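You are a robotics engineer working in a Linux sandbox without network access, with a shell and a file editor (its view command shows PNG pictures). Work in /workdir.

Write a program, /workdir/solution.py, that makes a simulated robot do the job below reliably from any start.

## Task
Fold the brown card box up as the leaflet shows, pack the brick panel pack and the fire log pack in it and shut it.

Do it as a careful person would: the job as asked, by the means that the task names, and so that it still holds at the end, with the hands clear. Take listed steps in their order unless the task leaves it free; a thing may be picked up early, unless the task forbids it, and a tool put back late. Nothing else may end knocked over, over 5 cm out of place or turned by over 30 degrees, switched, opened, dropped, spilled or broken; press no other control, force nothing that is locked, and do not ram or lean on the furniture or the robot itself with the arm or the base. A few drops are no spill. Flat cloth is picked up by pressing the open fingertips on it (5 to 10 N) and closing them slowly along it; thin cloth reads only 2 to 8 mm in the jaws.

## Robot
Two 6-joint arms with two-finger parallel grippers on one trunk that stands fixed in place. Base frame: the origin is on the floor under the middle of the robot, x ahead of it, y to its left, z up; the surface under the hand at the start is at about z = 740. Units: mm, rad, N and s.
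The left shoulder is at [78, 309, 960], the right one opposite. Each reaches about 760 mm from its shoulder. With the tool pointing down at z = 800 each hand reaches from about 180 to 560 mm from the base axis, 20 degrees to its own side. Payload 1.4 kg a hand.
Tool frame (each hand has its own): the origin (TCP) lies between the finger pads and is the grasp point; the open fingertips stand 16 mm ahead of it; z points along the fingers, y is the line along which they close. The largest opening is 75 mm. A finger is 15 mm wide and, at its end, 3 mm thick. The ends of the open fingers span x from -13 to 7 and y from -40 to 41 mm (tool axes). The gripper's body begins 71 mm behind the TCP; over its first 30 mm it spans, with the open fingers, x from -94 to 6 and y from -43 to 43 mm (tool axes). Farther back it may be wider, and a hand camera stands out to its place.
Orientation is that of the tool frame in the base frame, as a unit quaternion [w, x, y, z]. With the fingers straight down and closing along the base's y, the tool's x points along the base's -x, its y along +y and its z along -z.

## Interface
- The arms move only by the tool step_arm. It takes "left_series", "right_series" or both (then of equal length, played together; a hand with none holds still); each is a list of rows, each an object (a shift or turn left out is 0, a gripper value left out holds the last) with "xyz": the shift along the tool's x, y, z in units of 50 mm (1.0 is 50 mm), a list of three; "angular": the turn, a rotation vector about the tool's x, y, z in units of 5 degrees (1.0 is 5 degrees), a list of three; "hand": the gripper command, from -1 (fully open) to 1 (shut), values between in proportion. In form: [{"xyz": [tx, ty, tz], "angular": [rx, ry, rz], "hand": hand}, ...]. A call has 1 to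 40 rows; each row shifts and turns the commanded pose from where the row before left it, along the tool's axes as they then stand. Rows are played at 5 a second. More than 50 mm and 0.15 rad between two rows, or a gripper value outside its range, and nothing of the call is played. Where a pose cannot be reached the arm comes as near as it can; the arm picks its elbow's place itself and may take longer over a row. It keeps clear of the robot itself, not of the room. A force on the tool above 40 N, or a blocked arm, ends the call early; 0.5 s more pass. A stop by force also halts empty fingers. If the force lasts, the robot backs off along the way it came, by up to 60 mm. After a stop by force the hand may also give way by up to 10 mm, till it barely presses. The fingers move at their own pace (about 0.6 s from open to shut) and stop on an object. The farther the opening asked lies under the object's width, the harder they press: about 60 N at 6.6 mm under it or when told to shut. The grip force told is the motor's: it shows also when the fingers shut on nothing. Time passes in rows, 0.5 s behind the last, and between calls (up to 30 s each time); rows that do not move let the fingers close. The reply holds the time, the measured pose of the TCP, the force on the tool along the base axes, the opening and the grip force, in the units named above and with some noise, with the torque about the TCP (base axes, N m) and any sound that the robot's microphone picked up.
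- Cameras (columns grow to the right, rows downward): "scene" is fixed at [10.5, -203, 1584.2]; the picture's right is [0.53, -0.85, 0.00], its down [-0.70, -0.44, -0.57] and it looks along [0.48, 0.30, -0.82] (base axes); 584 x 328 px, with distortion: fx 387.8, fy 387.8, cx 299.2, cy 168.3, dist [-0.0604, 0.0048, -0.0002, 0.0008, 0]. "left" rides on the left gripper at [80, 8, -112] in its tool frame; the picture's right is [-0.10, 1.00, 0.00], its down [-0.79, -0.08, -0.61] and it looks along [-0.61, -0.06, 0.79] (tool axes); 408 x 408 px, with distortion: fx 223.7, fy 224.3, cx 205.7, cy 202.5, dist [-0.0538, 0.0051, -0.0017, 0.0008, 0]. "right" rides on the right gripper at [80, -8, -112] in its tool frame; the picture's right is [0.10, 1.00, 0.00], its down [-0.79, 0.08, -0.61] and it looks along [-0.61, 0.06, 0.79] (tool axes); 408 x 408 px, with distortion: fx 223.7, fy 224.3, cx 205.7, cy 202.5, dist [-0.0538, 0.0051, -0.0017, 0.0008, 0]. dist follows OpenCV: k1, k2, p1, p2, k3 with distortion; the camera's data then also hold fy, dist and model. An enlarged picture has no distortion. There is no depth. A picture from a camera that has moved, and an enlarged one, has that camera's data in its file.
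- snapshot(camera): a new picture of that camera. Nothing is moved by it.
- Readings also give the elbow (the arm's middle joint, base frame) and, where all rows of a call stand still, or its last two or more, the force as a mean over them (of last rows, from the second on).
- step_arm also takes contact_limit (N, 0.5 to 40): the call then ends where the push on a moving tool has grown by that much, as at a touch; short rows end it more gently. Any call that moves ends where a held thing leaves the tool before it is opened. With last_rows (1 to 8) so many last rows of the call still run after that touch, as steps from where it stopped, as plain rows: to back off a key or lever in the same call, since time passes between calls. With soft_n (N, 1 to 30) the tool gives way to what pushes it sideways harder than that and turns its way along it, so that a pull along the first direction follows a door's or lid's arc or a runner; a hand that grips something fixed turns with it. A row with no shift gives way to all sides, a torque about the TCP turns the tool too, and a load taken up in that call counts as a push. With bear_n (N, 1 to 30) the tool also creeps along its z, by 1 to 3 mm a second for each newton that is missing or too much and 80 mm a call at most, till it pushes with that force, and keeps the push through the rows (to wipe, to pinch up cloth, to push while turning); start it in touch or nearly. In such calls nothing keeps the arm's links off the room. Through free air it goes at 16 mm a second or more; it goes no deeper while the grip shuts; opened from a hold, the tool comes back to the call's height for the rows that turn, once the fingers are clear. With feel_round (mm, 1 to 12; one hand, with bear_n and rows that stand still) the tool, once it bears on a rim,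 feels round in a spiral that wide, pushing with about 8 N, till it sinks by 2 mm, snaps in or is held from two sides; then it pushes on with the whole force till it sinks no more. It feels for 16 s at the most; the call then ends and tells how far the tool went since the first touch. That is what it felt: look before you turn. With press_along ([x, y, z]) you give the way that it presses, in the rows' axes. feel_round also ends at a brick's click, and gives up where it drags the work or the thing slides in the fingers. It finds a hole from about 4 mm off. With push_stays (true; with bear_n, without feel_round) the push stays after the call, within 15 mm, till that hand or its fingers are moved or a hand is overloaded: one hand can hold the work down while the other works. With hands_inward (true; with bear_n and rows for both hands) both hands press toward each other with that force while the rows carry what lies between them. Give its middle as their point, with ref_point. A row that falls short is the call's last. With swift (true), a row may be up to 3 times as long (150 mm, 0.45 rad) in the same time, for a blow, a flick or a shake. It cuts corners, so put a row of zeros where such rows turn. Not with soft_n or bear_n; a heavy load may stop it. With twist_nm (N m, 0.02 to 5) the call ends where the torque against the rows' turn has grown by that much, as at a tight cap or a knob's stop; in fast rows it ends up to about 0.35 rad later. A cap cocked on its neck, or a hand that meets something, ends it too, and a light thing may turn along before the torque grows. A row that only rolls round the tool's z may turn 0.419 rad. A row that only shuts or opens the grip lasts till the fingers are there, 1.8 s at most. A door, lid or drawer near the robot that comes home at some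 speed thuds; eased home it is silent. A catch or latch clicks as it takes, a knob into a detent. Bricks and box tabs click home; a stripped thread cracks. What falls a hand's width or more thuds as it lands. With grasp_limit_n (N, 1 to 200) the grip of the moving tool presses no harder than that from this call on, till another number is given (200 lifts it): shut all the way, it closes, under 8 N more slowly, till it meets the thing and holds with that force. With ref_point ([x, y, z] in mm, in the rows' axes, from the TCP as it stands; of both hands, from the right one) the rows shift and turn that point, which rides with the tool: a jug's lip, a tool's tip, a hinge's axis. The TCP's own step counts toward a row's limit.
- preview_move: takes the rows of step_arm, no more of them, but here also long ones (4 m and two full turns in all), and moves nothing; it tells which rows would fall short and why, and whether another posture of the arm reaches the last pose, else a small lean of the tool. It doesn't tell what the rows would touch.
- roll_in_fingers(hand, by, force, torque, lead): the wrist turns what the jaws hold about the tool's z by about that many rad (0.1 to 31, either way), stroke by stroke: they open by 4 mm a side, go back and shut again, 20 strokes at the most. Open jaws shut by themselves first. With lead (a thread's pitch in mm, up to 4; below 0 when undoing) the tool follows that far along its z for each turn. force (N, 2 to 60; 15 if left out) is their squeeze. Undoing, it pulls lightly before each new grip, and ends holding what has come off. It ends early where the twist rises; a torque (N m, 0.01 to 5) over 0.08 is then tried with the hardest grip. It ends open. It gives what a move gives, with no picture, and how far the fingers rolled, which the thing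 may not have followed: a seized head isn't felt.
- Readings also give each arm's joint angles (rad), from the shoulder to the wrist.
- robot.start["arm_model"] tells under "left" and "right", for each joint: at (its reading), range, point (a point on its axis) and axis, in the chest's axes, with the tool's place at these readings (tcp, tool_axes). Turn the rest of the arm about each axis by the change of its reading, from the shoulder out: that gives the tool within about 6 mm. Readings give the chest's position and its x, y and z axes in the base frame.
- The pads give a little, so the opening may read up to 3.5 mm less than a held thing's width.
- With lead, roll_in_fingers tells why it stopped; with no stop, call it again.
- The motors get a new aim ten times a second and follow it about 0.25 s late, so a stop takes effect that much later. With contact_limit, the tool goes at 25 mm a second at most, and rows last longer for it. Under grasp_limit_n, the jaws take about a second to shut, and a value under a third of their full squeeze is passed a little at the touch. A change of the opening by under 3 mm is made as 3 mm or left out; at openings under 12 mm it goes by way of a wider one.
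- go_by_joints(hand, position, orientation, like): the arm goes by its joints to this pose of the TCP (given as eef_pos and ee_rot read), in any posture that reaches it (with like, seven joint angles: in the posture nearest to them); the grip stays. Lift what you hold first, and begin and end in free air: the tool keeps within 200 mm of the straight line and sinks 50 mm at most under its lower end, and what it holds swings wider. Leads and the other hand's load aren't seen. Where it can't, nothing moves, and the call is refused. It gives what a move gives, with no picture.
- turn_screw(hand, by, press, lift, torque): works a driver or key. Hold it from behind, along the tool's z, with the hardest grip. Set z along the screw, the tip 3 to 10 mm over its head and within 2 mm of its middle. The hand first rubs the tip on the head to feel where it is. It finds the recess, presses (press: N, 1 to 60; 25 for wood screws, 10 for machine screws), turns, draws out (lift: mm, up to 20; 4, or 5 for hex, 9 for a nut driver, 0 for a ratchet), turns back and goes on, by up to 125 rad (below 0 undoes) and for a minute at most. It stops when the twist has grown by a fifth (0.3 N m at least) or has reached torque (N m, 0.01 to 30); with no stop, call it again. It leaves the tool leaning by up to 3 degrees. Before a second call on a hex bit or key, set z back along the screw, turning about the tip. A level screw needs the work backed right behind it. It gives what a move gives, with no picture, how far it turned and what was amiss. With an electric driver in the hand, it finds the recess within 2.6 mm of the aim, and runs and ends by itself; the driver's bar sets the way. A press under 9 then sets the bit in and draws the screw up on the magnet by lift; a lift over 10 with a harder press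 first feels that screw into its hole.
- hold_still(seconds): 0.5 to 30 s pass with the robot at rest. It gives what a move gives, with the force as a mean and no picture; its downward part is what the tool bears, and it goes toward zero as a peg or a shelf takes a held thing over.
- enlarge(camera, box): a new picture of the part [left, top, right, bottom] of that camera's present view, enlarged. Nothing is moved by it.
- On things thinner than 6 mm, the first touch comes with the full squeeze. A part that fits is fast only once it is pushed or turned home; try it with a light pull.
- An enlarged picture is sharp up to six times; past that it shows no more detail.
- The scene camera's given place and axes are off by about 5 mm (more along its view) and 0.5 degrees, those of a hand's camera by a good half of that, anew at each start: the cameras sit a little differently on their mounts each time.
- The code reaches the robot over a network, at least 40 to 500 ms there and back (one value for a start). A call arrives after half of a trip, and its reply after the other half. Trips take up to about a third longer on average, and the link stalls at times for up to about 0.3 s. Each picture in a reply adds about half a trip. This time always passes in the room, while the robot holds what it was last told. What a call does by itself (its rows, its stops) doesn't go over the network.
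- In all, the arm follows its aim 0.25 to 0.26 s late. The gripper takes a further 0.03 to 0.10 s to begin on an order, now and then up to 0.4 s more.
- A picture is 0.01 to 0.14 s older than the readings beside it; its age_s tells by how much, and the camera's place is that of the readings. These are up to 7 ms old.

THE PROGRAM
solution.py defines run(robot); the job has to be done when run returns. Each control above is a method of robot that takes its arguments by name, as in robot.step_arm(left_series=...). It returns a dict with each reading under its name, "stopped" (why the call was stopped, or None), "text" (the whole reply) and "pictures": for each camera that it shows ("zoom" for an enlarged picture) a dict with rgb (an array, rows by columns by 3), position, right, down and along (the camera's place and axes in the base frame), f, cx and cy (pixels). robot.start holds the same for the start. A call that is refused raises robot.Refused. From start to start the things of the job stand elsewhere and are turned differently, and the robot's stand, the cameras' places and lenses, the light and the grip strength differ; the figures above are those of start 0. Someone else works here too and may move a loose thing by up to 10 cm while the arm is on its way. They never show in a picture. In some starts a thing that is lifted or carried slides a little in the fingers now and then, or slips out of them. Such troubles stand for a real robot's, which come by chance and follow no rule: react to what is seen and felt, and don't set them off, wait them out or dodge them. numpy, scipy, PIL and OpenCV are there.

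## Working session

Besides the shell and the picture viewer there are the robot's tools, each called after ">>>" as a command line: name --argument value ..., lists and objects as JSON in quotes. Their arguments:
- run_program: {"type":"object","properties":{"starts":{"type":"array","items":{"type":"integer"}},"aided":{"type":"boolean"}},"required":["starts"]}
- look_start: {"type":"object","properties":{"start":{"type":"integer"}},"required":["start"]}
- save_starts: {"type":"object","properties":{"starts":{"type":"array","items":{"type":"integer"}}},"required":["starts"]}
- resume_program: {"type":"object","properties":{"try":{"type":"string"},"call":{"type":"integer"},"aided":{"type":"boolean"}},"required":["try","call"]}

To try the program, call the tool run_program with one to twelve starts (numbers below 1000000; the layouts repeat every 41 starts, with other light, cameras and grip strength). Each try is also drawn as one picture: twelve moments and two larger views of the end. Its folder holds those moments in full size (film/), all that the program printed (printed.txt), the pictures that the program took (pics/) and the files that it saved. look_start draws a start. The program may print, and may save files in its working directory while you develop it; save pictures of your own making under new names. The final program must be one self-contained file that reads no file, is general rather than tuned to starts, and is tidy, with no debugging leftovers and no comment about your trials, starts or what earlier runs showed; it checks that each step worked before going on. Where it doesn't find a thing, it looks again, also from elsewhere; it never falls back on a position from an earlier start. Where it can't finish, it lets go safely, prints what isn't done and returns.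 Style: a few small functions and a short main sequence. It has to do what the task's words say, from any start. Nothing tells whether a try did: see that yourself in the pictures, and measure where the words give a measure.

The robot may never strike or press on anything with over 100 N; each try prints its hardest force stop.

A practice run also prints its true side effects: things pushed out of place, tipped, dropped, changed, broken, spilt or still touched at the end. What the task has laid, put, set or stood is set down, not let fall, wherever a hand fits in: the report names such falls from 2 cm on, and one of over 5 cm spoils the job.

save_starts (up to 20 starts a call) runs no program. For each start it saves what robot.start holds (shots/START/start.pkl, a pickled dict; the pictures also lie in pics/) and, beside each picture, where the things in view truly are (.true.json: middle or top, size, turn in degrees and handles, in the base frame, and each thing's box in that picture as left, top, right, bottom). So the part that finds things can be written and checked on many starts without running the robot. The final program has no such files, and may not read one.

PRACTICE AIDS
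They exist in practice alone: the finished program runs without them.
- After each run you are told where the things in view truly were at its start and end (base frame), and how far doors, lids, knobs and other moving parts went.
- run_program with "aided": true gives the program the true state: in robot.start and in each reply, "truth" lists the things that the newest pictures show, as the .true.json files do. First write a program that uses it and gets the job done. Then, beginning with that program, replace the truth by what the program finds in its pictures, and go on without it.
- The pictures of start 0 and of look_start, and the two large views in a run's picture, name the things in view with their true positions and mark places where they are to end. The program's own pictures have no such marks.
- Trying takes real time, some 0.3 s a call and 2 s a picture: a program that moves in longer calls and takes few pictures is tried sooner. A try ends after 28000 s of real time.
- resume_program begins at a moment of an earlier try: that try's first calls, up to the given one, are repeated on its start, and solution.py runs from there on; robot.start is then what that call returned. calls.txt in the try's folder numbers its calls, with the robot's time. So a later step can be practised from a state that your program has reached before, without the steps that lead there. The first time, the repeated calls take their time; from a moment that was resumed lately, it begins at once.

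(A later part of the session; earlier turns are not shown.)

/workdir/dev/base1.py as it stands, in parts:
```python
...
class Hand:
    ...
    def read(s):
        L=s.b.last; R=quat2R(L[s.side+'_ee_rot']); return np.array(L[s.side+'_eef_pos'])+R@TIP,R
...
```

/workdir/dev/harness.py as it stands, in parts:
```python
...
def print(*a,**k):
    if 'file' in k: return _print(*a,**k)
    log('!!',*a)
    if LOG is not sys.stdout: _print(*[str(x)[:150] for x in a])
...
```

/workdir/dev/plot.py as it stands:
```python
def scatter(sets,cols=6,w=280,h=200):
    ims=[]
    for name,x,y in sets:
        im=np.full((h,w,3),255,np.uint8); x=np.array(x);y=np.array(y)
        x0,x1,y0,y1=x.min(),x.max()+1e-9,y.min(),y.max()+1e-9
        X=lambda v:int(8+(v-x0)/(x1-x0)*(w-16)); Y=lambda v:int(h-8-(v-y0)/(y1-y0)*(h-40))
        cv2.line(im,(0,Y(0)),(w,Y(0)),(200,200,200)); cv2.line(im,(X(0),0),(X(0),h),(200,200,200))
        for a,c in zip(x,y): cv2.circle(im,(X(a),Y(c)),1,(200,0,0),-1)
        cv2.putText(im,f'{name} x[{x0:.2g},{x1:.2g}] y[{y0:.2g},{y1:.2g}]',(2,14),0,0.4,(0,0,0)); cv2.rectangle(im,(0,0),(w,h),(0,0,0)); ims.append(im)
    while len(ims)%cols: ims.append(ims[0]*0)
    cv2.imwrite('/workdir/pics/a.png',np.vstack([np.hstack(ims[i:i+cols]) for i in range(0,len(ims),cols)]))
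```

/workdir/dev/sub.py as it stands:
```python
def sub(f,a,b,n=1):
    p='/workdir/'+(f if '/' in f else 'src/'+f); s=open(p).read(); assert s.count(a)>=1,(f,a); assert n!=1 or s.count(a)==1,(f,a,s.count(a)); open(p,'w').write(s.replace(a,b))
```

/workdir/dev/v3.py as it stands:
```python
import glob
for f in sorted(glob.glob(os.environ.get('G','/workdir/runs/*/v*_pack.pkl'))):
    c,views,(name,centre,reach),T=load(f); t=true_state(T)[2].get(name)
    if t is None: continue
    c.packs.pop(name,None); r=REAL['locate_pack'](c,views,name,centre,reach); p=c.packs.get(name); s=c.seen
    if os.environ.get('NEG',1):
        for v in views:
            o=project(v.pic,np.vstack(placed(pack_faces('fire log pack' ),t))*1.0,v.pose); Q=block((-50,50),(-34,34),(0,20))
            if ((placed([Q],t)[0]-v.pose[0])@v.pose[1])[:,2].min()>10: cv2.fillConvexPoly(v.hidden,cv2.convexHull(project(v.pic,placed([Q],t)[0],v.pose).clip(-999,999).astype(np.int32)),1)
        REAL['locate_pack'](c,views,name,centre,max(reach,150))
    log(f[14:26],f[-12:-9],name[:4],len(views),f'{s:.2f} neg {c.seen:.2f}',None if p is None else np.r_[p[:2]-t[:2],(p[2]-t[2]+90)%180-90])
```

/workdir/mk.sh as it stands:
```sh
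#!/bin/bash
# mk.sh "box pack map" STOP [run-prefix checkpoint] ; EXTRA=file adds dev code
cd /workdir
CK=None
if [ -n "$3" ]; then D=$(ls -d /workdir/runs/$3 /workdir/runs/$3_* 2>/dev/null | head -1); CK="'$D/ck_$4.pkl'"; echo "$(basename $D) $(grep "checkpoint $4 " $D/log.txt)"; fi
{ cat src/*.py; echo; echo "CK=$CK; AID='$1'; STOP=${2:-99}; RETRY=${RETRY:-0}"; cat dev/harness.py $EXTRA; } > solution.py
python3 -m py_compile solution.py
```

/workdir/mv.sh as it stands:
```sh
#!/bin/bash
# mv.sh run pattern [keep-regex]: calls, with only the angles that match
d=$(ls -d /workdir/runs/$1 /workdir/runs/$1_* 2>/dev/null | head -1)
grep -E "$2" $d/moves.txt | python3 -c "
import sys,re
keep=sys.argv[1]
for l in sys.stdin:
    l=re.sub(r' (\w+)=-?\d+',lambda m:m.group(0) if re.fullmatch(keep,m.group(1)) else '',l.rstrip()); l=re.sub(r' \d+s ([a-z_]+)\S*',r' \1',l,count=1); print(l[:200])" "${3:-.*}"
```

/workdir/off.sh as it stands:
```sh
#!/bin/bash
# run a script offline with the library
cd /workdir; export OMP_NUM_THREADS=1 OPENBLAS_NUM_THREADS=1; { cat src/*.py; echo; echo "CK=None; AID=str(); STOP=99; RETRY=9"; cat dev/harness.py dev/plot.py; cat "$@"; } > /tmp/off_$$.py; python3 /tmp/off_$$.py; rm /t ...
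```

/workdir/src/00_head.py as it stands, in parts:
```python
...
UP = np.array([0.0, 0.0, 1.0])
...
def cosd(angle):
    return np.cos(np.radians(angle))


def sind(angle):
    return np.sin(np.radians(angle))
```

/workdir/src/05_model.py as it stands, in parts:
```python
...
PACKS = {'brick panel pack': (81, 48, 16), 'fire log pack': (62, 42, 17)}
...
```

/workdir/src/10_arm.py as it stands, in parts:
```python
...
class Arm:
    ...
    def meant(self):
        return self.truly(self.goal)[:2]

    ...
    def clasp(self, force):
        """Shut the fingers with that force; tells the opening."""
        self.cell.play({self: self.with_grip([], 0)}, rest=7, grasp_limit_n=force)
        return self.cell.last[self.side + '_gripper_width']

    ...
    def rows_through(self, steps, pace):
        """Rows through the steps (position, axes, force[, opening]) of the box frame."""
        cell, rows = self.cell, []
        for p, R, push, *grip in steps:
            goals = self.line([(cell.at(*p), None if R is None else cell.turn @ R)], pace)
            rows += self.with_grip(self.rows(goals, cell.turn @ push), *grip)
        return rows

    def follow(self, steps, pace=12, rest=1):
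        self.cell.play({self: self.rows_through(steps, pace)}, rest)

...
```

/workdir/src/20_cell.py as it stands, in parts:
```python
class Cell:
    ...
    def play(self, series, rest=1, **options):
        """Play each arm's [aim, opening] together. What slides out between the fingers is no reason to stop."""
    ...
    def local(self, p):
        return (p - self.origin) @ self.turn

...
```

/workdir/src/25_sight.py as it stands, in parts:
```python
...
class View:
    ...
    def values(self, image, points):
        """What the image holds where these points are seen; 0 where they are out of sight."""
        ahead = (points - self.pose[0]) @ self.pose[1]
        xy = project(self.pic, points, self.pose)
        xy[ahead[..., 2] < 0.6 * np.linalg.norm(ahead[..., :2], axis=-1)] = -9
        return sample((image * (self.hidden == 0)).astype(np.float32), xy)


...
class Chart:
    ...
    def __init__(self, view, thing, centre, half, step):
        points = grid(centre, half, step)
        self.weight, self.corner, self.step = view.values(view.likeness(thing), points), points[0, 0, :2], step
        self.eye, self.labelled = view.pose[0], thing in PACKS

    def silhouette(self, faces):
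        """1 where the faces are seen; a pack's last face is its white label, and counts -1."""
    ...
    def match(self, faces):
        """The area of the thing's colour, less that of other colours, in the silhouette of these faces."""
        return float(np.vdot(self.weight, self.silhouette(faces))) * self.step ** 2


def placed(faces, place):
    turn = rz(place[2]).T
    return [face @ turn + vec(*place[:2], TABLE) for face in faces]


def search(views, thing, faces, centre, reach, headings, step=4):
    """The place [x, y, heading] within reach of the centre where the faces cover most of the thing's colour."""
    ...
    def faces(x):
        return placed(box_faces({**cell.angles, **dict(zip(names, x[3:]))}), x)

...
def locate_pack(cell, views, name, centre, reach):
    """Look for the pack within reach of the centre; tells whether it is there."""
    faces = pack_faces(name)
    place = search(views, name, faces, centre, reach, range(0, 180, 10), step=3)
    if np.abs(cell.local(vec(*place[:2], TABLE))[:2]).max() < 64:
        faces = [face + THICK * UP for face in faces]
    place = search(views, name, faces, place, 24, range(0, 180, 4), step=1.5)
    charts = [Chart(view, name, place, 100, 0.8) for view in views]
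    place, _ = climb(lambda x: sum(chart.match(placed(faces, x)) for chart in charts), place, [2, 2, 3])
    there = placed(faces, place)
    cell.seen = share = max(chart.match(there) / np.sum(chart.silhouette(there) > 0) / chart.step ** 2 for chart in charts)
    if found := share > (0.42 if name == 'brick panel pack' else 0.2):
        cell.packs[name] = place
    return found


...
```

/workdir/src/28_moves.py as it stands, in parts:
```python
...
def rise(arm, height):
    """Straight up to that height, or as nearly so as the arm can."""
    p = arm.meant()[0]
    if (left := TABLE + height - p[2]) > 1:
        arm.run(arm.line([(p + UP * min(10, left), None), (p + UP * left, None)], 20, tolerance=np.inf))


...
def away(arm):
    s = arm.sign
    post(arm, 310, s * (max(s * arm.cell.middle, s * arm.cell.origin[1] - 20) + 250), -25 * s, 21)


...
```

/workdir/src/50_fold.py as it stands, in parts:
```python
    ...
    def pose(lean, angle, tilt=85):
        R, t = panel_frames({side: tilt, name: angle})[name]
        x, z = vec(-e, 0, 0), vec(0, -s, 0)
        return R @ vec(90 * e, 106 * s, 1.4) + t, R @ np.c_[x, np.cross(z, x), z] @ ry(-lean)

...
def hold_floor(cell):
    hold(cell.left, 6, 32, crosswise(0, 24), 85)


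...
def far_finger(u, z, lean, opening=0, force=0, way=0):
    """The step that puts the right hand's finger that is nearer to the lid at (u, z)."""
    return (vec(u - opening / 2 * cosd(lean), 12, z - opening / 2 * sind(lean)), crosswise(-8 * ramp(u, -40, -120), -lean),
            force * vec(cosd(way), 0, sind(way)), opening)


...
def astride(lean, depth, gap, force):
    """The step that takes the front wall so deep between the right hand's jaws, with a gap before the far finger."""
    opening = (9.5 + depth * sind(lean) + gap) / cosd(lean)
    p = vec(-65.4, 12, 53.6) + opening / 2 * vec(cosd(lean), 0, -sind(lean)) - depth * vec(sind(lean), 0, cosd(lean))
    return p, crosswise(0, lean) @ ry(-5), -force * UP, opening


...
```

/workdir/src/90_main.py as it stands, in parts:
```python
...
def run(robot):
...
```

View /workdir/pics/a.png

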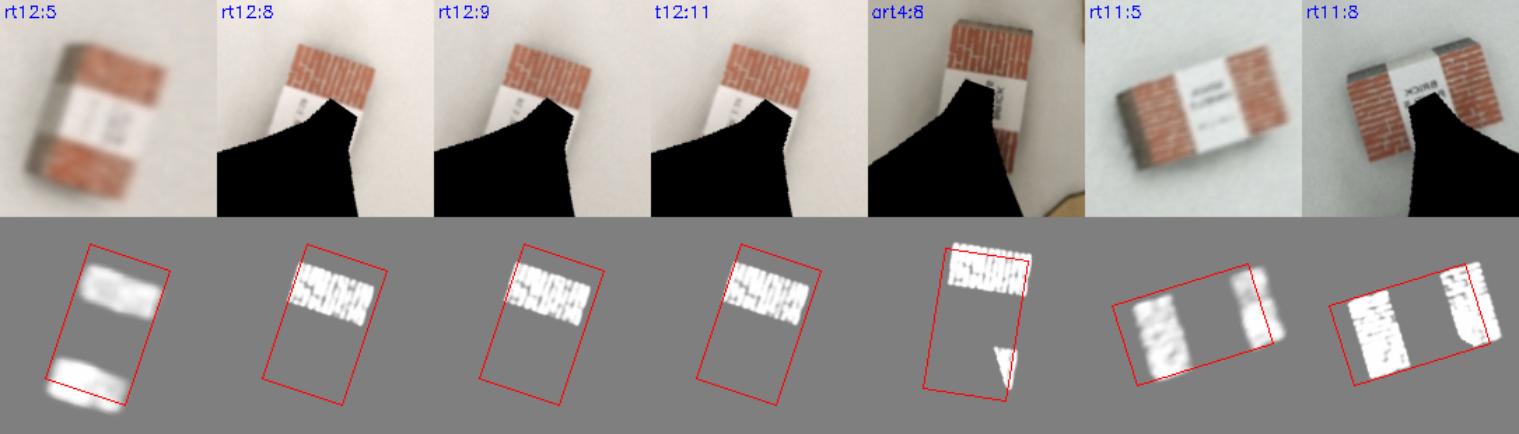

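```bash
cd /workdir; cat > /tmp/e1.py <<'EOF'
exec(open('dev/sub.py').read())
sub('src/25_sight.py','''        self.eye, self.labelled = view.pose[0], thing in PACKS
''','''        self.eye, self.labelled = view.pose[0], thing in PACKS
        self.visible = view.values(np.ones_like(view.light), points)
''')
sub('src/25_sight.py','''        return float(np.vdot(self.weight, self.silhouette(faces))) * self.step ** 2
''','''        return float(np.vdot(self.weight, self.silhouette(faces))) * self.step ** 2

    def share(self, faces):
        """The same, as a share of what can be seen of these faces."""
        within = self.silhouette(faces) > 0
        return self.match(faces) / self.step ** 2 / max(self.visible[within].sum(), 0.55 * within.sum(), 1)
''')
sub('src/25_sight.py','''    there = placed(faces, place)
    cell.seen = share = max(chart.match(there) / np.sum(chart.silhouette(there) > 0) / chart.step ** 2 for chart in charts)
''','''    cell.seen = share = max(chart.share(placed(faces, place)) for chart in charts)
''')
EOF
python3 /tmp/e1.py; (G='/workdir/runs/073*/v*_pack.pkl' ./off.sh dev/v3.py > /tmp/a.txt & G='/workdir/runs/074*/v*_pack.pkl' ./off.sh dev/v3.py > /tmp/b.txt; wait); cat /tmp/a.txt /tmp/b.txt | awk '{k=$3; if($5<0.6||$7>(k=="bric"?0.25:0.1)) print}' | cut -c1-90; wc -l /tmp/a.txt /tmp/b.txt
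```

```text
073_start10/ 005 bric 4 0.69 neg 0.37 [ 6.2 -7.  -0.9]
073_start10/ 011 fire 1 0.56 neg 0.00 [ 0.5 -3.5 -2.5]
073_start4/v 005 bric 4 0.69 neg 0.29 [ 4. -7.  1.]
073_start4/v 012 fire 1 0.10 neg 0.00 None
073_start4/v 015 fire 1 0.50 neg 0.00 [ 4.  -3.8  3.8]
073_start5/v 005 bric 4 0.77 neg 0.32 [ 2.2 -3.2 -0.1]
073_start5/v 008 bric 1 0.14 neg 0.00 None
073_start7/v 005 bric 4 0.84 neg 0.32 [ 2.  -4.5  0.2]
073_start7/v 039 fire 1 0.55 neg 0.00 [-0.2  2.5  2. ]
073_start9/v 005 bric 4 0.70 neg 0.39 [ 8.5  3.  -3. ]
074_start0/v 005 bric 4 0.84 neg 0.31 [-4.2  2.5  2. ]
074_start0/v 010 fire 1 0.06 neg 0.00 None
074_start0/v 011 fire 1 0.11 neg 0.00 None
074_start0/v 038 fire 1 0.59 neg 0.00 [-4.   4.8  0. ]
074_start12/ 005 bric 4 0.69 neg 0.28 [-2.5  7.2  1.5]
074_start12/ 006 fire 4 0.57 neg 0.00 [ 3.  11.5 -2. ]
074_start12/ 010 bric 4 0.69 neg 0.28 [-1.5  8.   0. ]
074_start12/ 013 bric 4 0.67 neg 0.28 [-2.5  7.   1.5]
074_start12/ 016 bric 4 0.69 neg 0.27 [-3.   7.   2.2]
074_start12/ 019 bric 4 0.67 neg 0.31 [-2.   7.5  0.8]
074_start12/ 022 bric 4 0.68 neg 0.28 [-2.   8.   0.4]
074_start12/ 025 bric 4 0.70 neg 0.28 [-3.   7.5  1.5]
074_start13/ 005 bric 4 0.78 neg 0.35 [-2.5  2.5  1.4]
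074_start13/ 006 fire 4 0.52 neg 0.00 [ 1.5  5.  -8. ]
074_start13/ 037 fire 1 0.59 neg 0.05 [-9.5 -2.   1. ]
074_start13/ 040 bric 1 0.02 neg 0.02 None
074_start13/ 041 bric 4 0.75 neg 0.37 [-6.5 -2.  -0.8]
074_start4/v 005 bric 4 0.66 neg 0.29 [ 5. -5.  1.]
074_start8/v 005 bric 4 0.77 neg 0.30 [-3.2  2.8  1.2]
  62 /tmp/a.txt
  74 /tmp/b.txt
 136 total
```

```bash
cd /workdir; ./mv.sh 074_start11 '^#(26[6-9]|27[0-4]|46[5-9]|47[0-9]|48[0-9]|49[0-6]) ' 'RS|LS|front|top|inner|RFE|LFE' | sed -E 's/box\([0-9,-]+;[0-9-]+\) //' | cut -c1-170
```

```text
#266 rise R[6. -98.5 76.5] e[1.2 1.8 1.5] w39.9 RS=16
#267 travel R[3. -139.1 76.7] e[3. -0.8 1.7] w0.0 RS=16
#268 go R[0.2 -139.3 9.5] e[0.3 -1. 0.1] w0.0 RS=16
#269 swing R[-3.9 -48.3 21.9] e[-3.9 -7.2 -2.1] w0.0 RS=134
#270 insist R[-3.4 -48. 22.] e[-3.4 -6.9 -2.1] w0.0 RFE=-2 RS=135
#271 insist R[-3.6 -47.7 21.6] e[-3.6 -6.6 -2.5] w0.0 RFE=-3 RS=136
#272 wait RFE=-6 RS=137
#273 swing R[1.9 -88.7 33.8] e[1.9 0.8 0.7] w0.0 RFE=-1 RS=81
#274 rise R[2. -88.4 87.1] e[2. 1.2 2.1] w0.0 RFE=-1 RS=81
#465 go R[-186.8 12. 35.1] e[-1.8 0. 0.2] w0.0 front=20 LFE=89 LS=85 RFE=89 RS=82 top=2
#466 settle R[-186.1 10.2 34.5] e[-1.1 -1.8 -0.5] w0.0 front=20 LFE=89 LS=85 RFE=89 RS=82 top=2
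#467 settle R[-183.7 15.6 36.4] e[1.3 3.6 1.4] w0.0 front=20 LFE=89 LS=85 RFE=89 RS=82 top=2
#468 settle R[-185.5 9. 36.6] e[-0.5 -3. 1.6] w0.0 front=20 LFE=89 LS=85 RFE=89 RS=82 top=2
#469 settle R[-185.2 9.8 35.7] e[-0.2 -2.2 0.7] w0.0 front=20 LFE=89 LS=85 RFE=89 RS=82 top=2
#470 raise_front R[-126.2 6.7 73.5] e[1.6 -5.3 2.7] w0.0 front=49 inner=5 LFE=89 LS=85 RFE=89 RS=82 top=8
#471 raise_front R[-93.5 8.6 80.9] e[2.7 -3.4 1.5] w61.5 front=87 inner=6 LFE=89 LS=85 RFE=89 RS=82 top=8
#472 raise_front R[-57. 9.1 54.7] e[-4.7 -2.9 -0.7] w61.5 front=91 inner=14 LFE=104 LS=85 RFE=99 RS=83 top=57
#473 roll_front R[-51.1 9.2 49.] e[-2.4 -2.8 1.6] w48.3 front=91 inner=20 LFE=99 LS=85 RFE=99 RS=84 top=64
#474 roll_front R[-51.3 9.6 42.5] e[-2.7 -2.4 2.8] w48.3 front=91 inner=40 LFE=98 LS=85 RFE=98 RS=85 top=59
#475 roll_front R[-46.3 10.4 31.2] e[3.6 -1.6 -1.9] w44.5 front=91 inner=55 LFE=95 LS=86 RFE=95 RS=86 top=62
#476 roll_front R[-57.8 10.5 23.3] e[-5.6 -1.5 -4.3] w39.3 front=88 inner=69 LFE=89 LS=88 RFE=89 RS=88 top=73
#477 roll_front R[-58.3 11.1 20.4] e[-3.9 -0.9 -4.3] w34.4 front=88 inner=76 LFE=89 LS=88 RFE=89 RS=88 top=74
#478 roll_front R[-57.5 11.4 19.3] e[-1.3 -0.6 -4.] w30.7 front=88 inner=78 LFE=89 LS=88 RFE=89 RS=88 top=74
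#479 roll_front R[-53.1 11.1 22.2] e[4.1 -0.9 -0.9] w30.7 front=88 inner=73 LFE=89 LS=88 RFE=89 RS=88 top=73
#480 rise L[6.9 32.2 93.2] e[0.9 0.2 -1.8] w0.0 front=88 inner=73 LFE=89 LS=88 RFE=89 RS=88 top=73
#481 travel L[371. 64. 288.2] e[-1.5 -0.5 3.2] w74.8 front=88 inner=73 LFE=89 LS=88 RFE=89 RS=88 top=73
#482 lock_front R[-55.1 12. 13.4] e[3.3 0. -0.7] w39.5 front=90 inner=82 LFE=92 LS=88 RFE=92 RS=88 top=73
#483 lock_front R[-59.2 11.3 10.7] e[4.8 -0.7 -7.5] w24.8 front=90 inner=106 LFE=91 LS=88 RFE=91 RS=88 top=69 stopped in row 5 (right hand): the held thing left the tool;
#484 lock_front L[372.6 65.9 287.2] e[0.1 1.4 2.2] w74.8 R[-59.2 11.4 10.3] e[4.8 -0.6 -8.] w24.8 front=90 inner=106 LFE=91 LS=88 RFE=91 RS=88 top=69
#485 lock_front R[-57.9 12.7 13.4] e[3.5 0.7 -6.1] w19.5 box(361,-119;91 tilt1) front=89 inner=106 LFE=90 LS=88 RFE=90 RS=88 top=67
#486 lock_front R[-58.3 11.9 15.6] e[0.3 -0.1 -5.] w11.8 box(361,-120;91 tilt2) front=90 inner=109 LFE=90 LS=88 RFE=90 RS=88 top=68 stopped in row 4 (right hand): the hel
#487 lock_front L[373.9 67. 288.1] e[1.4 2.5 3.1] w74.8 R[-58.9 14.3 15.] e[-0.3 2.3 -5.6] w11.8 box(360,-120;91 tilt2) front=90 inner=108 LFE=90 LS=88 RFE=90 RS=88 top=6
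#488 clasp R[-58.8 14.7 14.4] e[-0.2 2.7 -6.2] w8.6 box(359,-119;91 tilt1) front=90 inner=110 LFE=90 LS=88 RFE=90 RS=88 top=70
#489 lock_front R[-61.5 15. 13.1] e[-0.9 3. -7.5] w8.6 box(359,-122;91 tilt1) front=90 inner=110 LFE=90 LS=88 RFE=90 RS=88 top=70
#490 lock_front R[-58.7 15.6 13.] e[3.4 3.6 -7.1] w8.8 box(359,-119;90 tilt1) front=90 inner=110 LFE=90 LS=88 RFE=90 RS=88 top=71
#491 lock_front R[-56.4 13.9 14.2] e[7.1 1.9 -5.5] w10.5 box(360,-116;91 tilt2) front=90 inner=108 LFE=90 LS=88 RFE=90 RS=88 top=72
#492 lock_front R[-57.3 13.5 13.] e[7.6 1.5 -6.4] w14.3 box(361,-115;91 tilt2) front=90 inner=108 LFE=90 LS=88 RFE=90 RS=88 top=72
#493 lock_front R[-56.8 13. 13.3] e[9.2 1. -5.6] w17.0 box(361,-114;91 tilt2) front=90 inner=107 LFE=90 LS=88 RFE=90 RS=88 top=73
#494 lock_front R[-56.8 13.4 18.4] e[9.2 1.4 -0.5] w16.4 box(361,-114;91 tilt4) front=90 inner=108 LFE=90 LS=88 RFE=90 RS=88 top=72
#495 lock_front R[-61.1 11. 19.6] e[4.9 -1. 0.7] w43.9 front=88 inner=97 LFE=89 LS=88 RFE=89 RS=88 top=50
#496 rise R[-65. 12.1 77.5] e[1.1 0.1 -2.5] w44.3 box(361,-140;91 tilt12) front=86 inner=92 LFE=89 LS=87 RFE=89 RS=87 top=46
```

```bash
cd /workdir; for s in 074_start0 074_start8 074_start13 074_start4 073_start5; do echo $s; ./mv.sh $s 'roll_front|lock_front' 'RS|LS|top|inner' | grep -v ' L\[' | grep -v 'raise_front\|settle\| go \|travel' | tail -9 | sed -E 's/box\([0-9,-]+;[0-9-]+\) //; s/stopped in.*//; s/_front//' | cut -c1-130; done; grep -h calib runs/07[34]*/log.txt | grep -v '>' | awk '{printf "%s/%s ",$3,$4}'
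```

```text
074_start0
#505 lock R[-60.7 13.3 16.5] e[-2. 1.3 -4.1] w12.9 inner=106 LS=88 RS=88 top=71 
#507 clasp R[-62.6 13.6 15.9] e[-4. 1.6 -4.7] w8.8 inner=107 LS=88 RS=88 top=74
#508 lock R[-64.2 13.5 15.2] e[-3.6 1.5 -5.4] w8.8 inner=107 LS=88 RS=88 top=74
#509 lock R[-59.8 13.2 14.5] e[2.3 1.2 -5.7] w9.4 inner=104 LS=89 RS=89 top=77
#510 lock R[-55.7 12.4 17.9] e[7.8 0.4 -1.9] w9.8 box(381,-66;89 tilt2) inner=102 LS=89 RS=89 top=78
#511 lock R[-49.1 9.7 22.9] e[15.8 -2.3 3.6] w10.1 box(383,-61;90 tilt4) inner=101 LS=89 RS=89 top=80 heard: click, click
#512 lock R[-49.6 10.2 26.] e[15.4 -1.8 6.7] w9.8 box(383,-60;90 tilt5) inner=101 LS=89 RS=89 top=80
#513 lock R[-60.6 3.9 27.5] e[4.4 -8.1 8.2] w43.8 inner=100 LS=89 RS=89 top=79
#514 rise R[-67.1 10.5 79.2] e[-2.2 -1.5 -0.7] w43.8 inner=100 LS=89 RS=89 top=79
074_start8
#503 lock R[-55.4 9. 8.8] e[9.2 -3. -9.1] w26.8 inner=104 LS=88 RS=88 top=70 
#505 lock R[-60.6 10.3 9.4] e[1.1 -1.7 -9.9] w19.6 box(338,-15;89 tilt1) inner=103 LS=88 RS=88 top=76 
#507 lock R[-58.8 10.5 15.5] e[-0.2 -1.5 -5.1] w13.1 inner=101 LS=89 RS=89 top=78
#508 clasp R[-58.6 10.8 15.8] e[0. -1.2 -4.8] w8.8 inner=102 LS=89 RS=89 top=79
#509 lock R[-58.9 10.9 15.8] e[1.7 -1.1 -4.8] w8.8 inner=102 LS=89 RS=89 top=78
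#510 lock R[-58.4 10.2 16.4] e[3.7 -1.8 -3.8] w9.0 box(338,-17;89 tilt1) inner=100 LS=89 RS=89 top=80 heard: click, click
#511 lock R[-57.6 9.8 19.9] e[4.5 -2.2 -0.3] w8.8 box(338,-16;89 tilt2) inner=101 LS=89 RS=89 top=79
#512 lock R[-57.6 11.2 20.3] e[4.4 -0.8 0.1] w43.9 inner=100 LS=89 RS=89 top=79
#513 rise R[-58.5 12.1 81.7] e[3.5 0.1 1.7] w43.9 inner=100 LS=89 RS=89 top=79
074_start13
#467 lock R[-56.4 8.9 19.9] e[2.3 -3.1 -2.9] w13.2 inner=102 LS=88 RS=88 top=72 
#469 clasp R[-58.1 9. 20.3] e[0.5 -3. -2.5] w8.8 box(375,33;92 tilt1) inner=107 LS=88 RS=88 top=73
#470 lock R[-59.1 9. 19.6] e[1.5 -3. -3.2] w8.8 box(375,33;92 tilt1) inner=107 LS=88 RS=88 top=73
#471 lock R[-58.1 10.2 18.7] e[3.9 -1.8 -3.6] w9.1 inner=104 LS=89 RS=89 top=76
#472 lock R[-54.1 7.1 23.6] e[9.2 -4.9 1.6] w9.5 box(377,36;92 tilt2) inner=103 LS=89 RS=89 top=78
#473 lock R[-52.2 6.6 29.3] e[12.4 -5.4 7.8] w10.1 box(378,37;92 tilt5) inner=101 LS=89 RS=89 top=79 heard: click, click
#474 lock R[-52.4 6.7 33.2] e[12.2 -5.3 11.7] w9.6 box(378,37;92 tilt7) inner=101 LS=89 RS=89 top=79
#475 lock R[-58.1 3.8 34.] e[6.6 -8.2 12.5] w43.6 inner=100 LS=89 RS=89 top=79
#476 rise R[-62.9 9.4 82.4] e[1.7 -2.6 2.4] w43.6 inner=100 LS=89 RS=89 top=79
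074_start4
#482 lock R[-56.9 10.7 18.2] e[4.5 -1.3 -1.2] w19.9 inner=95 LS=90 RS=90 top=74
#483 lock R[-59.8 14.7 16.4] e[-1.1 2.7 -4.2] w13.6 inner=104 LS=88 RS=88 top=71 
#485 clasp R[-59.8 13.7 17.7] e[-1.2 1.7 -2.9] w8.8 inner=104 LS=89 RS=89 top=77
#486 lock R[-60.6 13.9 17.] e[0. 1.9 -3.6] w8.8 inner=104 LS=89 RS=89 top=77
#487 lock R[-58.6 12.6 16.8] e[3.5 0.6 -3.4] w9.1 inner=102 LS=89 RS=89 top=79
#488 lock R[-53.4 11.3 20.6] e[10.2 -0.7 0.8] w9.4 box(368,-12;91 tilt2) inner=101 LS=89 RS=89 top=80 heard: click, click
#489 lock R[-53. 11.5 24.1] e[10.5 -0.5 4.4] w9.1 box(368,-12;91 tilt3) inner=101 LS=89 RS=89 top=80
#490 lock R[-62.5 9.2 25.3] e[1. -2.8 5.6] w44.1 inner=100 LS=89 RS=89 top=79
#491 rise R[-65.5 13. 80.5] e[-2. 1. 0.5] w44.1 inner=100 LS=89 RS=89 top=79
073_start5
#469 roll R[-55.5 11.5 19.2] e[0.8 -0.5 -4.1] w30.7 inner=52 LS=90 RS=90 top=98
#470 roll R[-51.9 11.1 22.4] e[5.3 -0.9 -0.7] w30.7 inner=47 LS=90 RS=90 top=97
#473 lock R[-56.1 11.5 12.2] e[2.2 -0.5 -1.9] w38.6 box(373,-73;91 tilt1) inner=67 LS=89 RS=89 top=92
#474 lock R[-58.7 10.9 10.6] e[5.3 -1.1 -7.6] w28.1 box(374,-71;91 tilt1) inner=97 LS=89 RS=89 top=73
#475 lock R[-60.1 12.8 11.] e[1.3 0.8 -8.5] w17.4 box(373,-71;91 tilt2) inner=100 LS=89 RS=89 top=79 
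#477 lock R[-61. 9.9 17.7] e[-2.3 -2.1 -2.9] w11.9 inner=99 LS=89 RS=89 top=80 heard: click, click
#478 lock R[-60.6 9.1 19.4] e[-1.9 -2.9 -1.2] w11.9 inner=99 LS=89 RS=89 top=80
#479 lock R[-59.5 7. 20.9] e[-0.8 -5. 0.3] w44.1 inner=99 LS=89 RS=89 top=80
#480 rise R[-59. 7.5 80.5] e[-0.3 -4.5 0.5] w44.1 inner=99 LS=89 RS=89 top=80
7/0.71 12/1.24 12/0.78 12/0.67 10/0.59 12/0.73 12/0.74 10/0.58 12/0.67 11/0.64 12/0.64 12/0.75 12/0.86 11/1.23 12/1.44 12/0.82 9/0.59 11/0.65 10/0.54 12/0.66 12/0.68 12/0.78 
```

```bash
cd /workdir; for d in runs/07[34]_start* runs/069_start{3,6}; do python3 - $d <<'EOF'
import sys,re
L=[l for l in open(sys.argv[1]+'/moves.txt') if re.search(' (roll_front|lock_front|raise_front|clasp<lock)',l) and 'L[' not in l.split('box')[0]]
g=lambda l,k:(re.findall(rf' {k}=(-?\d+)',l)+['0'])[0]
out=[]
for l in L:
    k=l.split()[2][:4]
    if k=='rais': out=out[:0] if len(out)<4 else out
    if len(out)>12 and k=='rais': break
    out.append(f"{k[0]}{g(l,'top')}/{g(l,'inner')}{'!' if 'click' in l else ''}")
    if 'click' in l: break
print(sys.argv[1][5:],*out[:22])
EOF
done
```

```text
073_start10 r59/13 r74/12 r82/14 r97/15 r98/27 r98/41 r98/44 r98/41 l98/54 l96/62 l95/63 l92/69 c92/70 l92/64 l81/83 l74/97 l71/107 c72/109 l72/109 l73/107 l75/106 l79/101
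073_start17 r62/13 r78/11 r94/12 r98/17 r98/38 r98/48 r98/51 r97/47 l97/62 l82/82 l72/100 l71/107 c72/109 l72/109 l74/106 l78/102 l79/101!
073_start4
073_start5 r63/12 r77/13 r79/22 r98/21 r98/38 r98/50 r98/52 r97/47 l92/67 l73/97 l79/100 l80/99!
073_start7 r59/13 r75/11 r92/11 r98/18 r98/38 r98/48 r98/52 r96/43 l97/60 l90/70 l75/93 l71/106 c70/110 l70/110 l72/108 l78/102 l80/101!
073_start9 r62/13 r76/11 r94/11 r98/17 r98/40 r98/50 r97/52 r96/44 l97/60 l87/75 l74/94 l71/103 c70/110 l70/110 l74/107 l77/104 l79/101 l80/101!
074_start0 r61/12 r75/12 r94/12 r98/14 r98/36 r98/46 r98/48 r97/44 l97/56 l89/72 l75/94 l71/106 c74/107 l74/107 l77/104 l78/102 l80/101!
074_start11 r57/14 r64/20 r59/40 r62/55 r73/69 r74/76 r74/78 r73/73 l73/82 l69/106 l67/106 l68/109 c70/110 l70/110 l71/110 l72/108 l72/108 l73/107 l72/108 l50/97 r40/64 r43/77
074_start12
074_start13 r58/13 r73/12 r82/14 r97/15 r98/29 r98/39 r98/42 r98/38 l98/51 l88/73 l77/89 l72/102 c73/107 l73/107 l76/104 l78/103 l79/101!
074_start4 r59/13 r74/12 r91/12 r98/14 r98/36 r98/47 r98/51 r97/46 l97/60 l84/79 l74/95 l71/104 c77/104 l77/104 l79/102 l80/101!
074_start8 r61/13 r76/12 r82/15 r97/18 r98/32 r98/44 r98/46 r97/43 l98/59 l91/69 l86/76 l73/100 c72/103 l71/103 l70/104 l76/103 l78/101 c79/102 l78/102 l80/100!
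069_start3 r59/13 r73/12 r80/19 r98/18 r98/34 r98/47 r98/50 r97/48 l98/60 l88/74 l76/92 l71/106 l71/106 c70/110 l70/110 l70/110 l70/110 l70/110 l70/95 l68/77 r51/59 r51/59
069_start6 r62/13 r75/13 r82/19 r97/17 r98/37 r98/47 r98/50 r97/46 l93/66 l72/99 l71/104 l70/106 l70/108 c74/106 l74/106 l75/105 l81/100!
```

```bash
cd /workdir; for d in runs/07[34]_start*; do python3 - $d <<'EOF'
import sys,re,math
L=open(sys.argv[1]+'/moves.txt').read().split('\n')
g=lambda l,k:(re.findall(rf' {k}=(-?\d+)',l)+['0'])[0]
out=[]
for i,l in enumerate(L):
    if 'wait<fold_flap<fold_side' in l:
        m=re.search(r' ([RL])\[(\S+) (\S+) (\S+)\] e\[(\S+) (\S+) (\S+)\]',L[i-1]); v,z=abs(float(m[3])),float(m[4]); k=m[1]+'S'
        n=sum('insist' in x for x in L[i-6:i])
        out.append(f"{k} n{n} r{math.hypot(76.5-v,z-1.4):.0f} tip{180-math.degrees(math.atan2(z-1.4,76.5-v)):.0f} true {g(L[i-1],k)}>{g(l,k)} rest {g(L[i+2],k)};")
print(sys.argv[1][5:],*out)
EOF
done; grep -h "RS=[0-9]*/\|LS=[0-9]*/" runs/07[34]*/log.txt | awk '{printf "%s ",$NF}'
```

```text
073_start10 RS n4 r34 tip145 true 142>144 rest 86; LS n3 r38 tip145 true 144>146 rest 87;
073_start17 RS n2 r37 tip143 true 143>146 rest 86; LS n2 r38 tip142 true 144>147 rest 87;
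073_start4
073_start5 RS n2 r33 tip142 true 142>144 rest 85; LS n3 r35 tip145 true 142>144 rest 85;
073_start7 RS n3 r36 tip145 true 143>146 rest 86; LS n3 r33 tip145 true 142>144 rest 86;
073_start9 RS n3 r33 tip142 true 143>146 rest 86; LS n2 r35 tip141 true 143>146 rest 86;
074_start0 RS n3 r37 tip145 true 144>146 rest 86; LS n2 r38 tip145 true 140>141 rest 84;
074_start11 RS n2 r35 tip145 true 136>137 rest 81; LS n3 r40 tip146 true 142>143 rest 85;
074_start12
074_start13 RS n3 r39 tip146 true 142>144 rest 86; LS n3 r41 tip146 true 143>146 rest 86;
074_start4 RS n3 r35 tip144 true 143>145 rest 86; LS n3 r39 tip145 true 144>146 rest 87;
074_start8 RS n3 r44 tip147 true 142>143 rest 85; LS n2 r36 tip143 true 142>145 rest 86;
RS=83/86 LS=82/87 RS=86/86 LS=80/87 RS=82/85 LS=81/85 RS=78/86 LS=79/86 RS=88/86 LS=86/86 RS=83/86 LS=79/84 RS=83/81 LS=82/85 RS=85/86 LS=78/86 RS=86/86 LS=83/87 RS=79/85 LS=80/86 
```

```bash
cd /workdir; cat > dev/x1.py <<'EOF'
def lock_front(cell):
    arm, clicks = cell.right, cell.clicks
    away(cell.left)
    for lean in (19, 21, 23, 23):
        arm.follow([astride(turn, 35, 16, 2.5) for turn in (0, lean / 2, lean)], rest=2)
        depth = min(33, (53.6 - cell.local(arm.pose()[0])[2] - arm.grip / 2 * sind(lean)) / cosd(lean))
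        for turn, force in ((lean, 4), (lean / 2, 3), (0, 2)):
            cell.play({arm: arm.rows_through([astride(turn, depth, 4, force)], 4)}, rest=3, grasp_limit_n=16)
        if cell.clicks > clicks or arm.clasp(7) < 12:
            break
    for force in (6, 10, 14, 18, 22, 26):
        if cell.clicks == clicks:
            cell.play({arm: arm.rows_through([(*astride(0, depth, 0, force)[:3], 0)], 4)}, rest=3, grasp_limit_n=6)
    arm.run([arm.goal], push=-UP, rest=2)
    arm.run([], grip=44, rest=3)
    rise(arm, 80)
EOF
RETRY=0 EXTRA=dev/x1.py ./mk.sh "" 10 074_start11 8
```

```text
074_start11 == checkpoint 8 call 457 855s
```

>>> resume_program --try "074_start11" --call 457 --aided true

```text
start 11: the program ran to its end; ended at 937 s after 45 calls; force stops 0; side effects: none; picture: runs/075_start11/film.png
truly, at the start (base frame, mm): brown card box middle [421.0, 23.0, 741.0], turned -110.0 degrees; brick panel pack middle [457.0, -202.0, 748.0], turned 163.0 degrees; brown card box inside top [422.0, 23.0, 743.0], turned -110.0 degrees; fire log pack middle [694.0, -187.0, 748.0], turned 62.0 degrees; brass tie rod middle [555.0, -359.0, 836.0], turned 90.0 degrees; brown card box left front ear middle [371.0, 150.0, 741.0], turned to -0.0 degrees (shut 90.0, open 0.0); stair tread middle [532.0, -470.0, 773.0], turned 96.0 degrees; brown card box left side middle [456.0, 119.0, 741.0], turned to -0.0 degrees (shut 90.0, open 0.0); stair tread middle [596.0, -468.0, 773.0], turned 95.0 degrees
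truly, at the end (base frame, mm): brown card box middle [357.0, -134.0, 742.0], turned 4.0 degrees; brick panel pack middle [322.0, -529.0, 748.0], turned 109.0 degrees; brown card box inside top [357.0, -132.0, 743.0], turned 4.0 degrees; fire log pack middle [310.0, -428.0, 748.0], turned 27.0 degrees; brown card box inner wall middle [362.0, -207.0, 798.0], turned to 70.7 degrees (shut 90.0, open 0.0); brown card box wall top middle [363.0, -230.0, 785.0], turned to 34.1 degrees (shut 90.0, open 0.0); brown card box left front ear middle [312.0, -198.0, 769.0], turned to 88.1 degrees (shut 90.0, open 0.0); brown card box left side middle [279.0, -139.0, 767.0], turned to 85.7 degrees (shut 90.0, open 0.0); brown card box left back ear middle [302.0, -71.0, 769.0], turned to 79.0 degrees (shut 90.0, open 0.0); brown card box front wall middle [362.0, -214.0, 762.0], turned to 51.6 degrees (shut 90.0, open 0.0); brown card box right front ear middle [412.0, -192.0, 771.0], turned to 87.8 degrees (shut 90.0, open 0.0); brown card box lid flap middle [341.0, 120.0, 742.0], turned to 1.3 degrees (shut 90.0, open 0.0); brown card box right back ear middle [405.0, -66.0, 771.0], turned to 82.1 degrees (shut 90.0, open 0.0); brown card box right side middle [437.0, -129.0, 767.0], turned to 82.0 degrees (shut 90.0, open 0.0); brown card box back wall middle [351.0, -44.0, 742.0], turned to -0.0 degrees (shut 90.0, open 0.0); brown card box left lid wing middle [255.0, 37.0, 742.0], turned to 0.1 degrees (shut 90.0, open 0.0)
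truly, parts that move: brown card box left front ear turns from 90 (shut) to 0 (open) degrees: -0 at the start, -19.9 to 150.3 on the way, 88.1 at the end; brown card box left side turns from 90 (shut) to 0 (open) degrees: -0 at the start, -0 to 143.4 on the way, 85.7 at the end; brown card box right side turns from 90 (shut) to 0 (open) degrees: -0 at the start, -0 to 137.3 on the way, 82 at the end; brown card box right front ear turns from 90 (shut) to 0 (open) degrees: -0 at the start, -5.7 to 149.8 on the way, 87.8 at the end; brown card box right back ear turns from 90 (shut) to 0 (open) degrees: 0 at the start, -5.7 to 139.9 on the way, 82.1 at the end; brown card box front wall turns from 90 (shut) to 0 (open) degrees: -0 at the start, -0 to 91.5 on the way, 51.6 at the end; brown card box wall top turns from 90 (shut) to 0 (open) degrees: -0 at the start, -0 to 63.8 on the way, 34.1 at the end; brown card box inner wall turns from 90 (shut) to 0 (open) degrees: -0 at the start, -0 to 119.6 on the way, 70.7 at the end
```

```bash
cd /workdir; cat > lk.sh <<'EOF'
#!/bin/bash
# lk.sh run: the front's roll and lock, compactly
./mv.sh $1 'roll_front|lock_front|raise_' 'RS|front|top|inner|RFE' | grep -v ' L\[' | grep -v 'settle\| go \|travel' | sed -E 's/box\([0-9,-]+;[0-9-]+\) //; s/box\([0-9,-]+;[0-9-]+ (tilt[0-9]+)\)/\1/; s/stopped in.*//; s/_front//; s/ e\[[^]]*\]//; s/front=/f/; s/inner=/i/; s/top=/t/; s/heard: //; s/=//g' | cut -c1-100
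EOF
chmod +x lk.sh; ./lk.sh 075
```

```text
#470 raise R[-125.6 6.2 73.] w0.0 f50 i5 RFE89 RS82 t7
#471 raise R[-93.5 7.6 80.3] w61.5 f88 i6 RFE89 RS82 t8
#472 raise R[-57.9 8.8 55.] w61.3 f92 i15 RFE99 RS82 t55
#473 roll R[-51.1 8.6 49.7] w48.3 f91 i23 RFE99 RS84 t60
#474 roll R[-51.8 8.8 42.8] w48.3 f91 i42 RFE98 RS84 t56
#475 roll R[-46.2 9.2 32.4] w44.5 f91 i62 RFE95 RS85 t54
#476 roll R[-57.1 9.5 24.] w39.7 f89 i78 RFE91 RS87 t63
#477 roll R[-58.5 9.9 20.1] w34.9 f88 i85 RFE89 RS87 t64
#478 roll R[-56.9 10.2 19.8] w30.0 f88 i88 RFE89 RS87 t64
#479 roll R[-54.1 10.1 23.6] w31.9 f88 i85 RFE89 RS87 t60
#482 lock R[-54.5 11. 12.3] w39.1 f90 i96 RFE92 RS87 t58
#483 lock R[-59. 10.2 11.6] w25.8 tilt2 f90 i112 RFE91 RS87 t58
#484 lock R[-58.1 11.5 13.2] w17.6 tilt3 f90 i118 RFE90 RS88 t58 
#486 lock R[-58.4 13.5 15.2] w12.4 tilt3 f90 i119 RFE90 RS88 t57
#487 clasp R[-58.9 15.2 15.1] w9.0 tilt1 f90 i120 RFE90 RS88 t60
#488 lock R[-62.3 15.2 13.8] w9.0 tilt1 f90 i120 RFE90 RS88 t60
#489 lock R[-65. 18.1 6.] w9.0 f90 i119 RFE90 RS88 t60
#490 lock R[-65.2 18.4 5.2] w9.0 f90 i119 RFE90 RS88 t60
#491 lock R[-65.1 18. 5.2] w9.0 f90 i119 RFE90 RS88 t61
#492 lock R[-65. 18.6 2.6] w9.0 f90 i119 RFE90 RS88 t61
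#493 lock R[-65.5 18.8 2.3] w9.0 f90 i119 RFE90 RS88 t61
#494 lock R[-61. 11.2 19.7] w9.0 tilt1 f90 i119 RFE90 RS88 t61
#495 lock R[-59.8 11.6 19.8] w44.1 f85 i92 RFE89 RS88 t41
#496 rise R[-59.7 11.3 79.2] w44.9 tilt5 f83 i90 RFE89 RS88 t39
```

```bash
cd /workdir; sed -i 's/grasp_limit_n=6/grasp_limit_n=10/; s/arm.clasp(7) < 12/arm.clasp(12) < 11.5/' dev/x1.py; RETRY=0 EXTRA=dev/x1.py ./mk.sh "" 9 073_start9 8
```

```text
073_start9 == checkpoint 8 call 477 909s
```

>>> resume_program --try "073_start9" --call 477 --aided true

```text
start 9: the program ran to its end; ended at 989 s after 45 calls; force stops 0; side effects: none; picture: runs/076_start9/film.png
truly, at the start (base frame, mm): brown card box middle [381.0, 49.0, 741.0], turned -50.0 degrees; brick panel pack middle [590.0, -63.0, 748.0], turned 35.0 degrees; brown card box inside top [383.0, 50.0, 743.0], turned -50.0 degrees; fire log pack middle [463.0, -139.0, 748.0], turned 76.0 degrees; brown card box left side middle [316.0, 128.0, 741.0], turned to -0.0 degrees (shut 90.0, open 0.0); stair tread middle [434.0, -642.0, 773.0], turned -94.0 degrees; brown card box left front ear middle [247.0, 70.0, 741.0], turned to -0.0 degrees (shut 90.0, open 0.0); brown card box left back ear middle [384.0, 185.0, 741.0], turned to 0.0 degrees (shut 90.0, open 0.0); brown card box front wall middle [312.0, -8.0, 741.0], turned to -0.0 degrees (shut 90.0, open 0.0); brown card box back wall middle [450.0, 107.0, 741.0], turned to -0.0 degrees (shut 90.0, open 0.0); stair tread middle [500.0, -638.0, 773.0], turned -85.0 degrees; brown card box wall top middle [290.0, -27.0, 741.0], turned to -0.0 degrees (shut 90.0, open 0.0); brown card box left lid wing middle [459.0, 233.0, 741.0], turned to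 0.0 degrees (shut 90.0, open 0.0); stair floor board middle [525.0, -480.0, 771.0], turned -90.0 degrees; brown card box inner wall middle [268.0, -45.0, 741.0], turned to -0.0 degrees (shut 90.0, open 0.0); stair tread middle [433.0, -320.0, 773.0], turned 96.0 degrees
truly, at the end (base frame, mm): brown card box middle [317.0, 29.0, 742.0], turned 0.0 degrees; brick panel pack middle [269.0, -283.0, 748.0], turned 15.0 degrees; brown card box inside top [317.0, 31.0, 743.0], turned 0.0 degrees; fire log pack middle [304.0, -372.0, 748.0], turned 37.0 degrees; brass tie rod middle [455.0, -208.0, 836.0], turned 90.0 degrees; brown card box wall top middle [317.0, -32.0, 794.0], turned to 69.8 degrees (shut 90.0, open 0.0); brown card box inner wall middle [317.0, -28.0, 770.0], turned to 108.5 degrees (shut 90.0, open 0.0); brown card box front wall middle [317.0, -35.0, 767.0], turned to 89.8 degrees (shut 90.0, open 0.0); brown card box left front ear middle [269.0, -32.0, 768.0], turned to 89.6 degrees (shut 90.0, open 0.0); brown card box lid middle [318.0, 203.0, 742.0], turned to 0.0 degrees (shut 90.0, open 0.0); brown card box lid flap middle [318.0, 283.0, 741.0], turned to 0.0 degrees (shut 90.0, open 0.0); brown card box left lid wing middle [227.0, 206.0, 742.0], turned to 0.1 degrees (shut 90.0, open 0.0); brown card box left back ear middle [268.0, 95.0, 768.0], turned to 79.7 degrees (shut 90.0, open 0.0); brown card box left side middle [240.0, 29.0, 767.0], turned to 88.4 degrees (shut 90.0, open 0.0); brown card box right back ear middle [366.0, 90.0, 768.0], turned to 88.7 degrees (shut 90.0, open 0.0); brown card box right lid wing middle [409.0, 206.0, 742.0], turned to 0.1 degrees (shut 90.0, open 0.0)
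truly, parts that move: brown card box left side turns from 90 (shut) to 0 (open) degrees: -0 at the start, -0 to 146 on the way, 88.4 at the end; brown card box left front ear turns from 90 (shut) to 0 (open) degrees: -0 at the start, -27.2 to 149.8 on the way, 89.6 at the end; brown card box left back ear turns from 90 (shut) to 0 (open) degrees: 0 at the start, -27.1 to 135.4 on the way, 79.7 at the end; brown card box front wall turns from 90 (shut) to 0 (open) degrees: -0 at the start, -0.1 to 90.5 on the way, 89.8 at the end; brown card box back wall turns from 90 (shut) to 0 (open) degrees: -0 at the start, -1.1 to -0 on the way, -0 at the end; brown card box wall top turns from 90 (shut) to 0 (open) degrees: -0 at the start, -0 to 97.9 on the way, 69.8 at the end; brown card box left lid wing turns from 90 (shut) to 0 (open) degrees: 0 at the start, 0 to 0.1 on the way, 0.1 at the end; brown card box inner wall turns from 90 (shut) to 0 (open) degrees: -0 at the start, -0 to 110.5 on the way, 108.5 at the end
```

```bash
cd /workdir; ./lk.sh 076 | tail -16; cat runs/076*/printed.txt; grep "box v" runs/076*/log.txt; ./lk.sh 073_start10 | tail -14
```

```text
#498 roll R[-54.5 9.1 21.2] w30.1 f89 i49 RFE90 RS90 t97
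#499 roll R[-51.1 8.2 24.1] w33.0 f89 i42 RFE90 RS90 t96
#502 lock R[-52.8 9.6 15.2] w39.4 f90 i58 RFE90 RS90 t98
#503 lock R[-54.7 9.4 15.7] w32.0 f90 i74 RFE90 RS90 t88
#504 lock R[-55.4 9.2 16.3] w19.8 f90 i94 RFE90 RS90 t75
#505 lock R[-56.6 11.7 15.7] w12.2 f90 i106 RFE90 RS88 t71 
#507 clasp R[-58.2 12. 16.2] w8.6 f90 i110 RFE90 RS88 t70
#508 lock R[-59.2 12.2 15.2] w8.6 f90 i110 RFE90 RS88 t70
#509 lock R[-59.2 12.2 15.2] w8.6 f90 i110 RFE90 RS88 t70
#510 lock R[-60.1 12.6 14.8] w8.6 f90 i110 RFE90 RS88 t70
#511 lock R[-60.4 12.3 14.8] w8.6 f90 i110 RFE90 RS88 t70
#512 lock R[-60.9 12.8 14.2] w8.6 f90 i110 RFE90 RS88 t70
#513 lock R[-62.1 14. 13.4] w8.6 f90 i109 RFE90 RS88 t72
#514 lock R[-58.8 11.1 17.9] w8.6 f90 i108 RFE90 RS88 t72
#515 lock R[-59.1 10.9 18.2] w43.8 f90 i108 RFE90 RS88 t70
#516 rise R[-57.1 8.9 81.5] w43.8 f90 i108 RFE90 RS88 t70
   box v1 0.88 d[  3. -10.   0.] front=90/90 top=90/70 inner=90/108
#490 lock R[-58.7 9.2 15.9] w31.2 f90 i83 RFE91 RS89 t81
#491 lock R[-58.8 9.1 17.3] w20.1 f90 i97 RFE90 RS88 t74 
#493 lock R[-58.2 10.8 15.3] w12.3 f90 i107 RFE90 RS88 t71 
#495 clasp R[-59. 13.7 13.9] w8.7 f90 i109 RFE90 RS88 t72
#496 lock R[-59.7 14.5 13.1] w8.7 f90 i109 RFE90 RS88 t72
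#497 lock R[-57. 12.5 15.9] w9.0 tilt1 f90 i107 RFE90 RS88 t73
#498 lock R[-53.8 11.5 19.5] w9.3 tilt4 f90 i106 RFE90 RS89 t75
#499 lock R[-51.8 9.6 15.8] w13.2 tilt2 f90 i101 RFE90 RS89 t79
#500 lock R[-53.1 10.4 15.5] w15.9 tilt2 f90 i101 RFE90 RS89 t79 click, click
#501 lock R[-52.8 9.9 21.3] w15.0 tilt4 f90 i101 RFE90 RS89 t79
#502 lock R[-59.2 9.4 23.] w44.1 f90 i100 RFE90 RS89 t79
#503 rise R[-65.5 12.9 81.3] w44.1 f90 i100 RFE90 RS89 t79
#846 steady R[-60.8 2.3 54.7] w0.0 f90 i89 RFE90 RS89 t90
#853 wait tilt2 f90 i89 RFE90 RS89 t90
```

```bash
cd /workdir; cat > dev/x1.py <<'EOF'
def lock_front(cell):
    arm, clicks = cell.right, cell.clicks
    away(cell.left)
    for lean in (19, 21, 23, 23):
        arm.follow([astride(turn, 35, 16, 2.5) for turn in (0, lean / 2, lean)], rest=2)
        depth = min(33, (53.6 - cell.local(arm.pose()[0])[2] - arm.grip / 2 * sind(lean)) / cosd(lean))
        for turn, force in ((lean, 4), (lean / 2, 3), (0, 2)):
            cell.play({arm: arm.rows_through([astride(turn, depth, 4, force)], 4)}, rest=3, grasp_limit_n=16)
        if cell.clicks > clicks or arm.clasp(12) < 11.5:
            break
    for lean, force in ((0, 8), (5, 12), (10, 15), (14, 18), (17, 21), (17, 25)):
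        cell.play({arm: arm.rows_through([(*astride(lean, depth, 0, force)[:3], 0)], 4)}, rest=3, grasp_limit_n=10)
    arm.run([arm.goal], push=-UP, rest=2)
    arm.run([], grip=44, rest=3)
    rise(arm, 80)
def roll_front(cell):
    arm = cell.right
    hold_floor(cell)
    (raise_curled_front if cell.angles['top'] + cell.angles['inner'] > 45 else raise_front)(arm)
    cell.angles.update(front=90, top=90, inner=90)
    for u, z, force in ((-35, 60, 3), (-47, 59, 3), (-47, 55, 8), (-47, 52, 14), (-47, 54, 4)):
        arm.follow([far_finger(u, z, 24, (u + 71) / cosd(24), force, -80)], pace=6, rest=2)
    for angle, lean, force in ((8, 22, 4), (24, 19, 7), (40, 16, 7), (52, 13, 7), (60, 11, 5)):
        u, z = -57 + 31 * cosd(angle), 53 - 31 * sind(angle)
        for more in (0, 2, 4, 6)[:1 if angle < 30 else 4]:
            arm.follow([far_finger(u, z, lean, (u + 71) / cosd(lean), force + more, -80 if angle < 30 else -108)], rest=2)
            if (arm.pose()[0] - arm.meant()[0])[2] < 9:
                break
    arm.follow([far_finger(u, z, lean, 32, 1, -90)], rest=2)
EOF
RETRY=0 EXTRA=dev/x1.py ./mk.sh "" 9 074_start11 8
```

```text
074_start11 == checkpoint 8 call 457 855s
```

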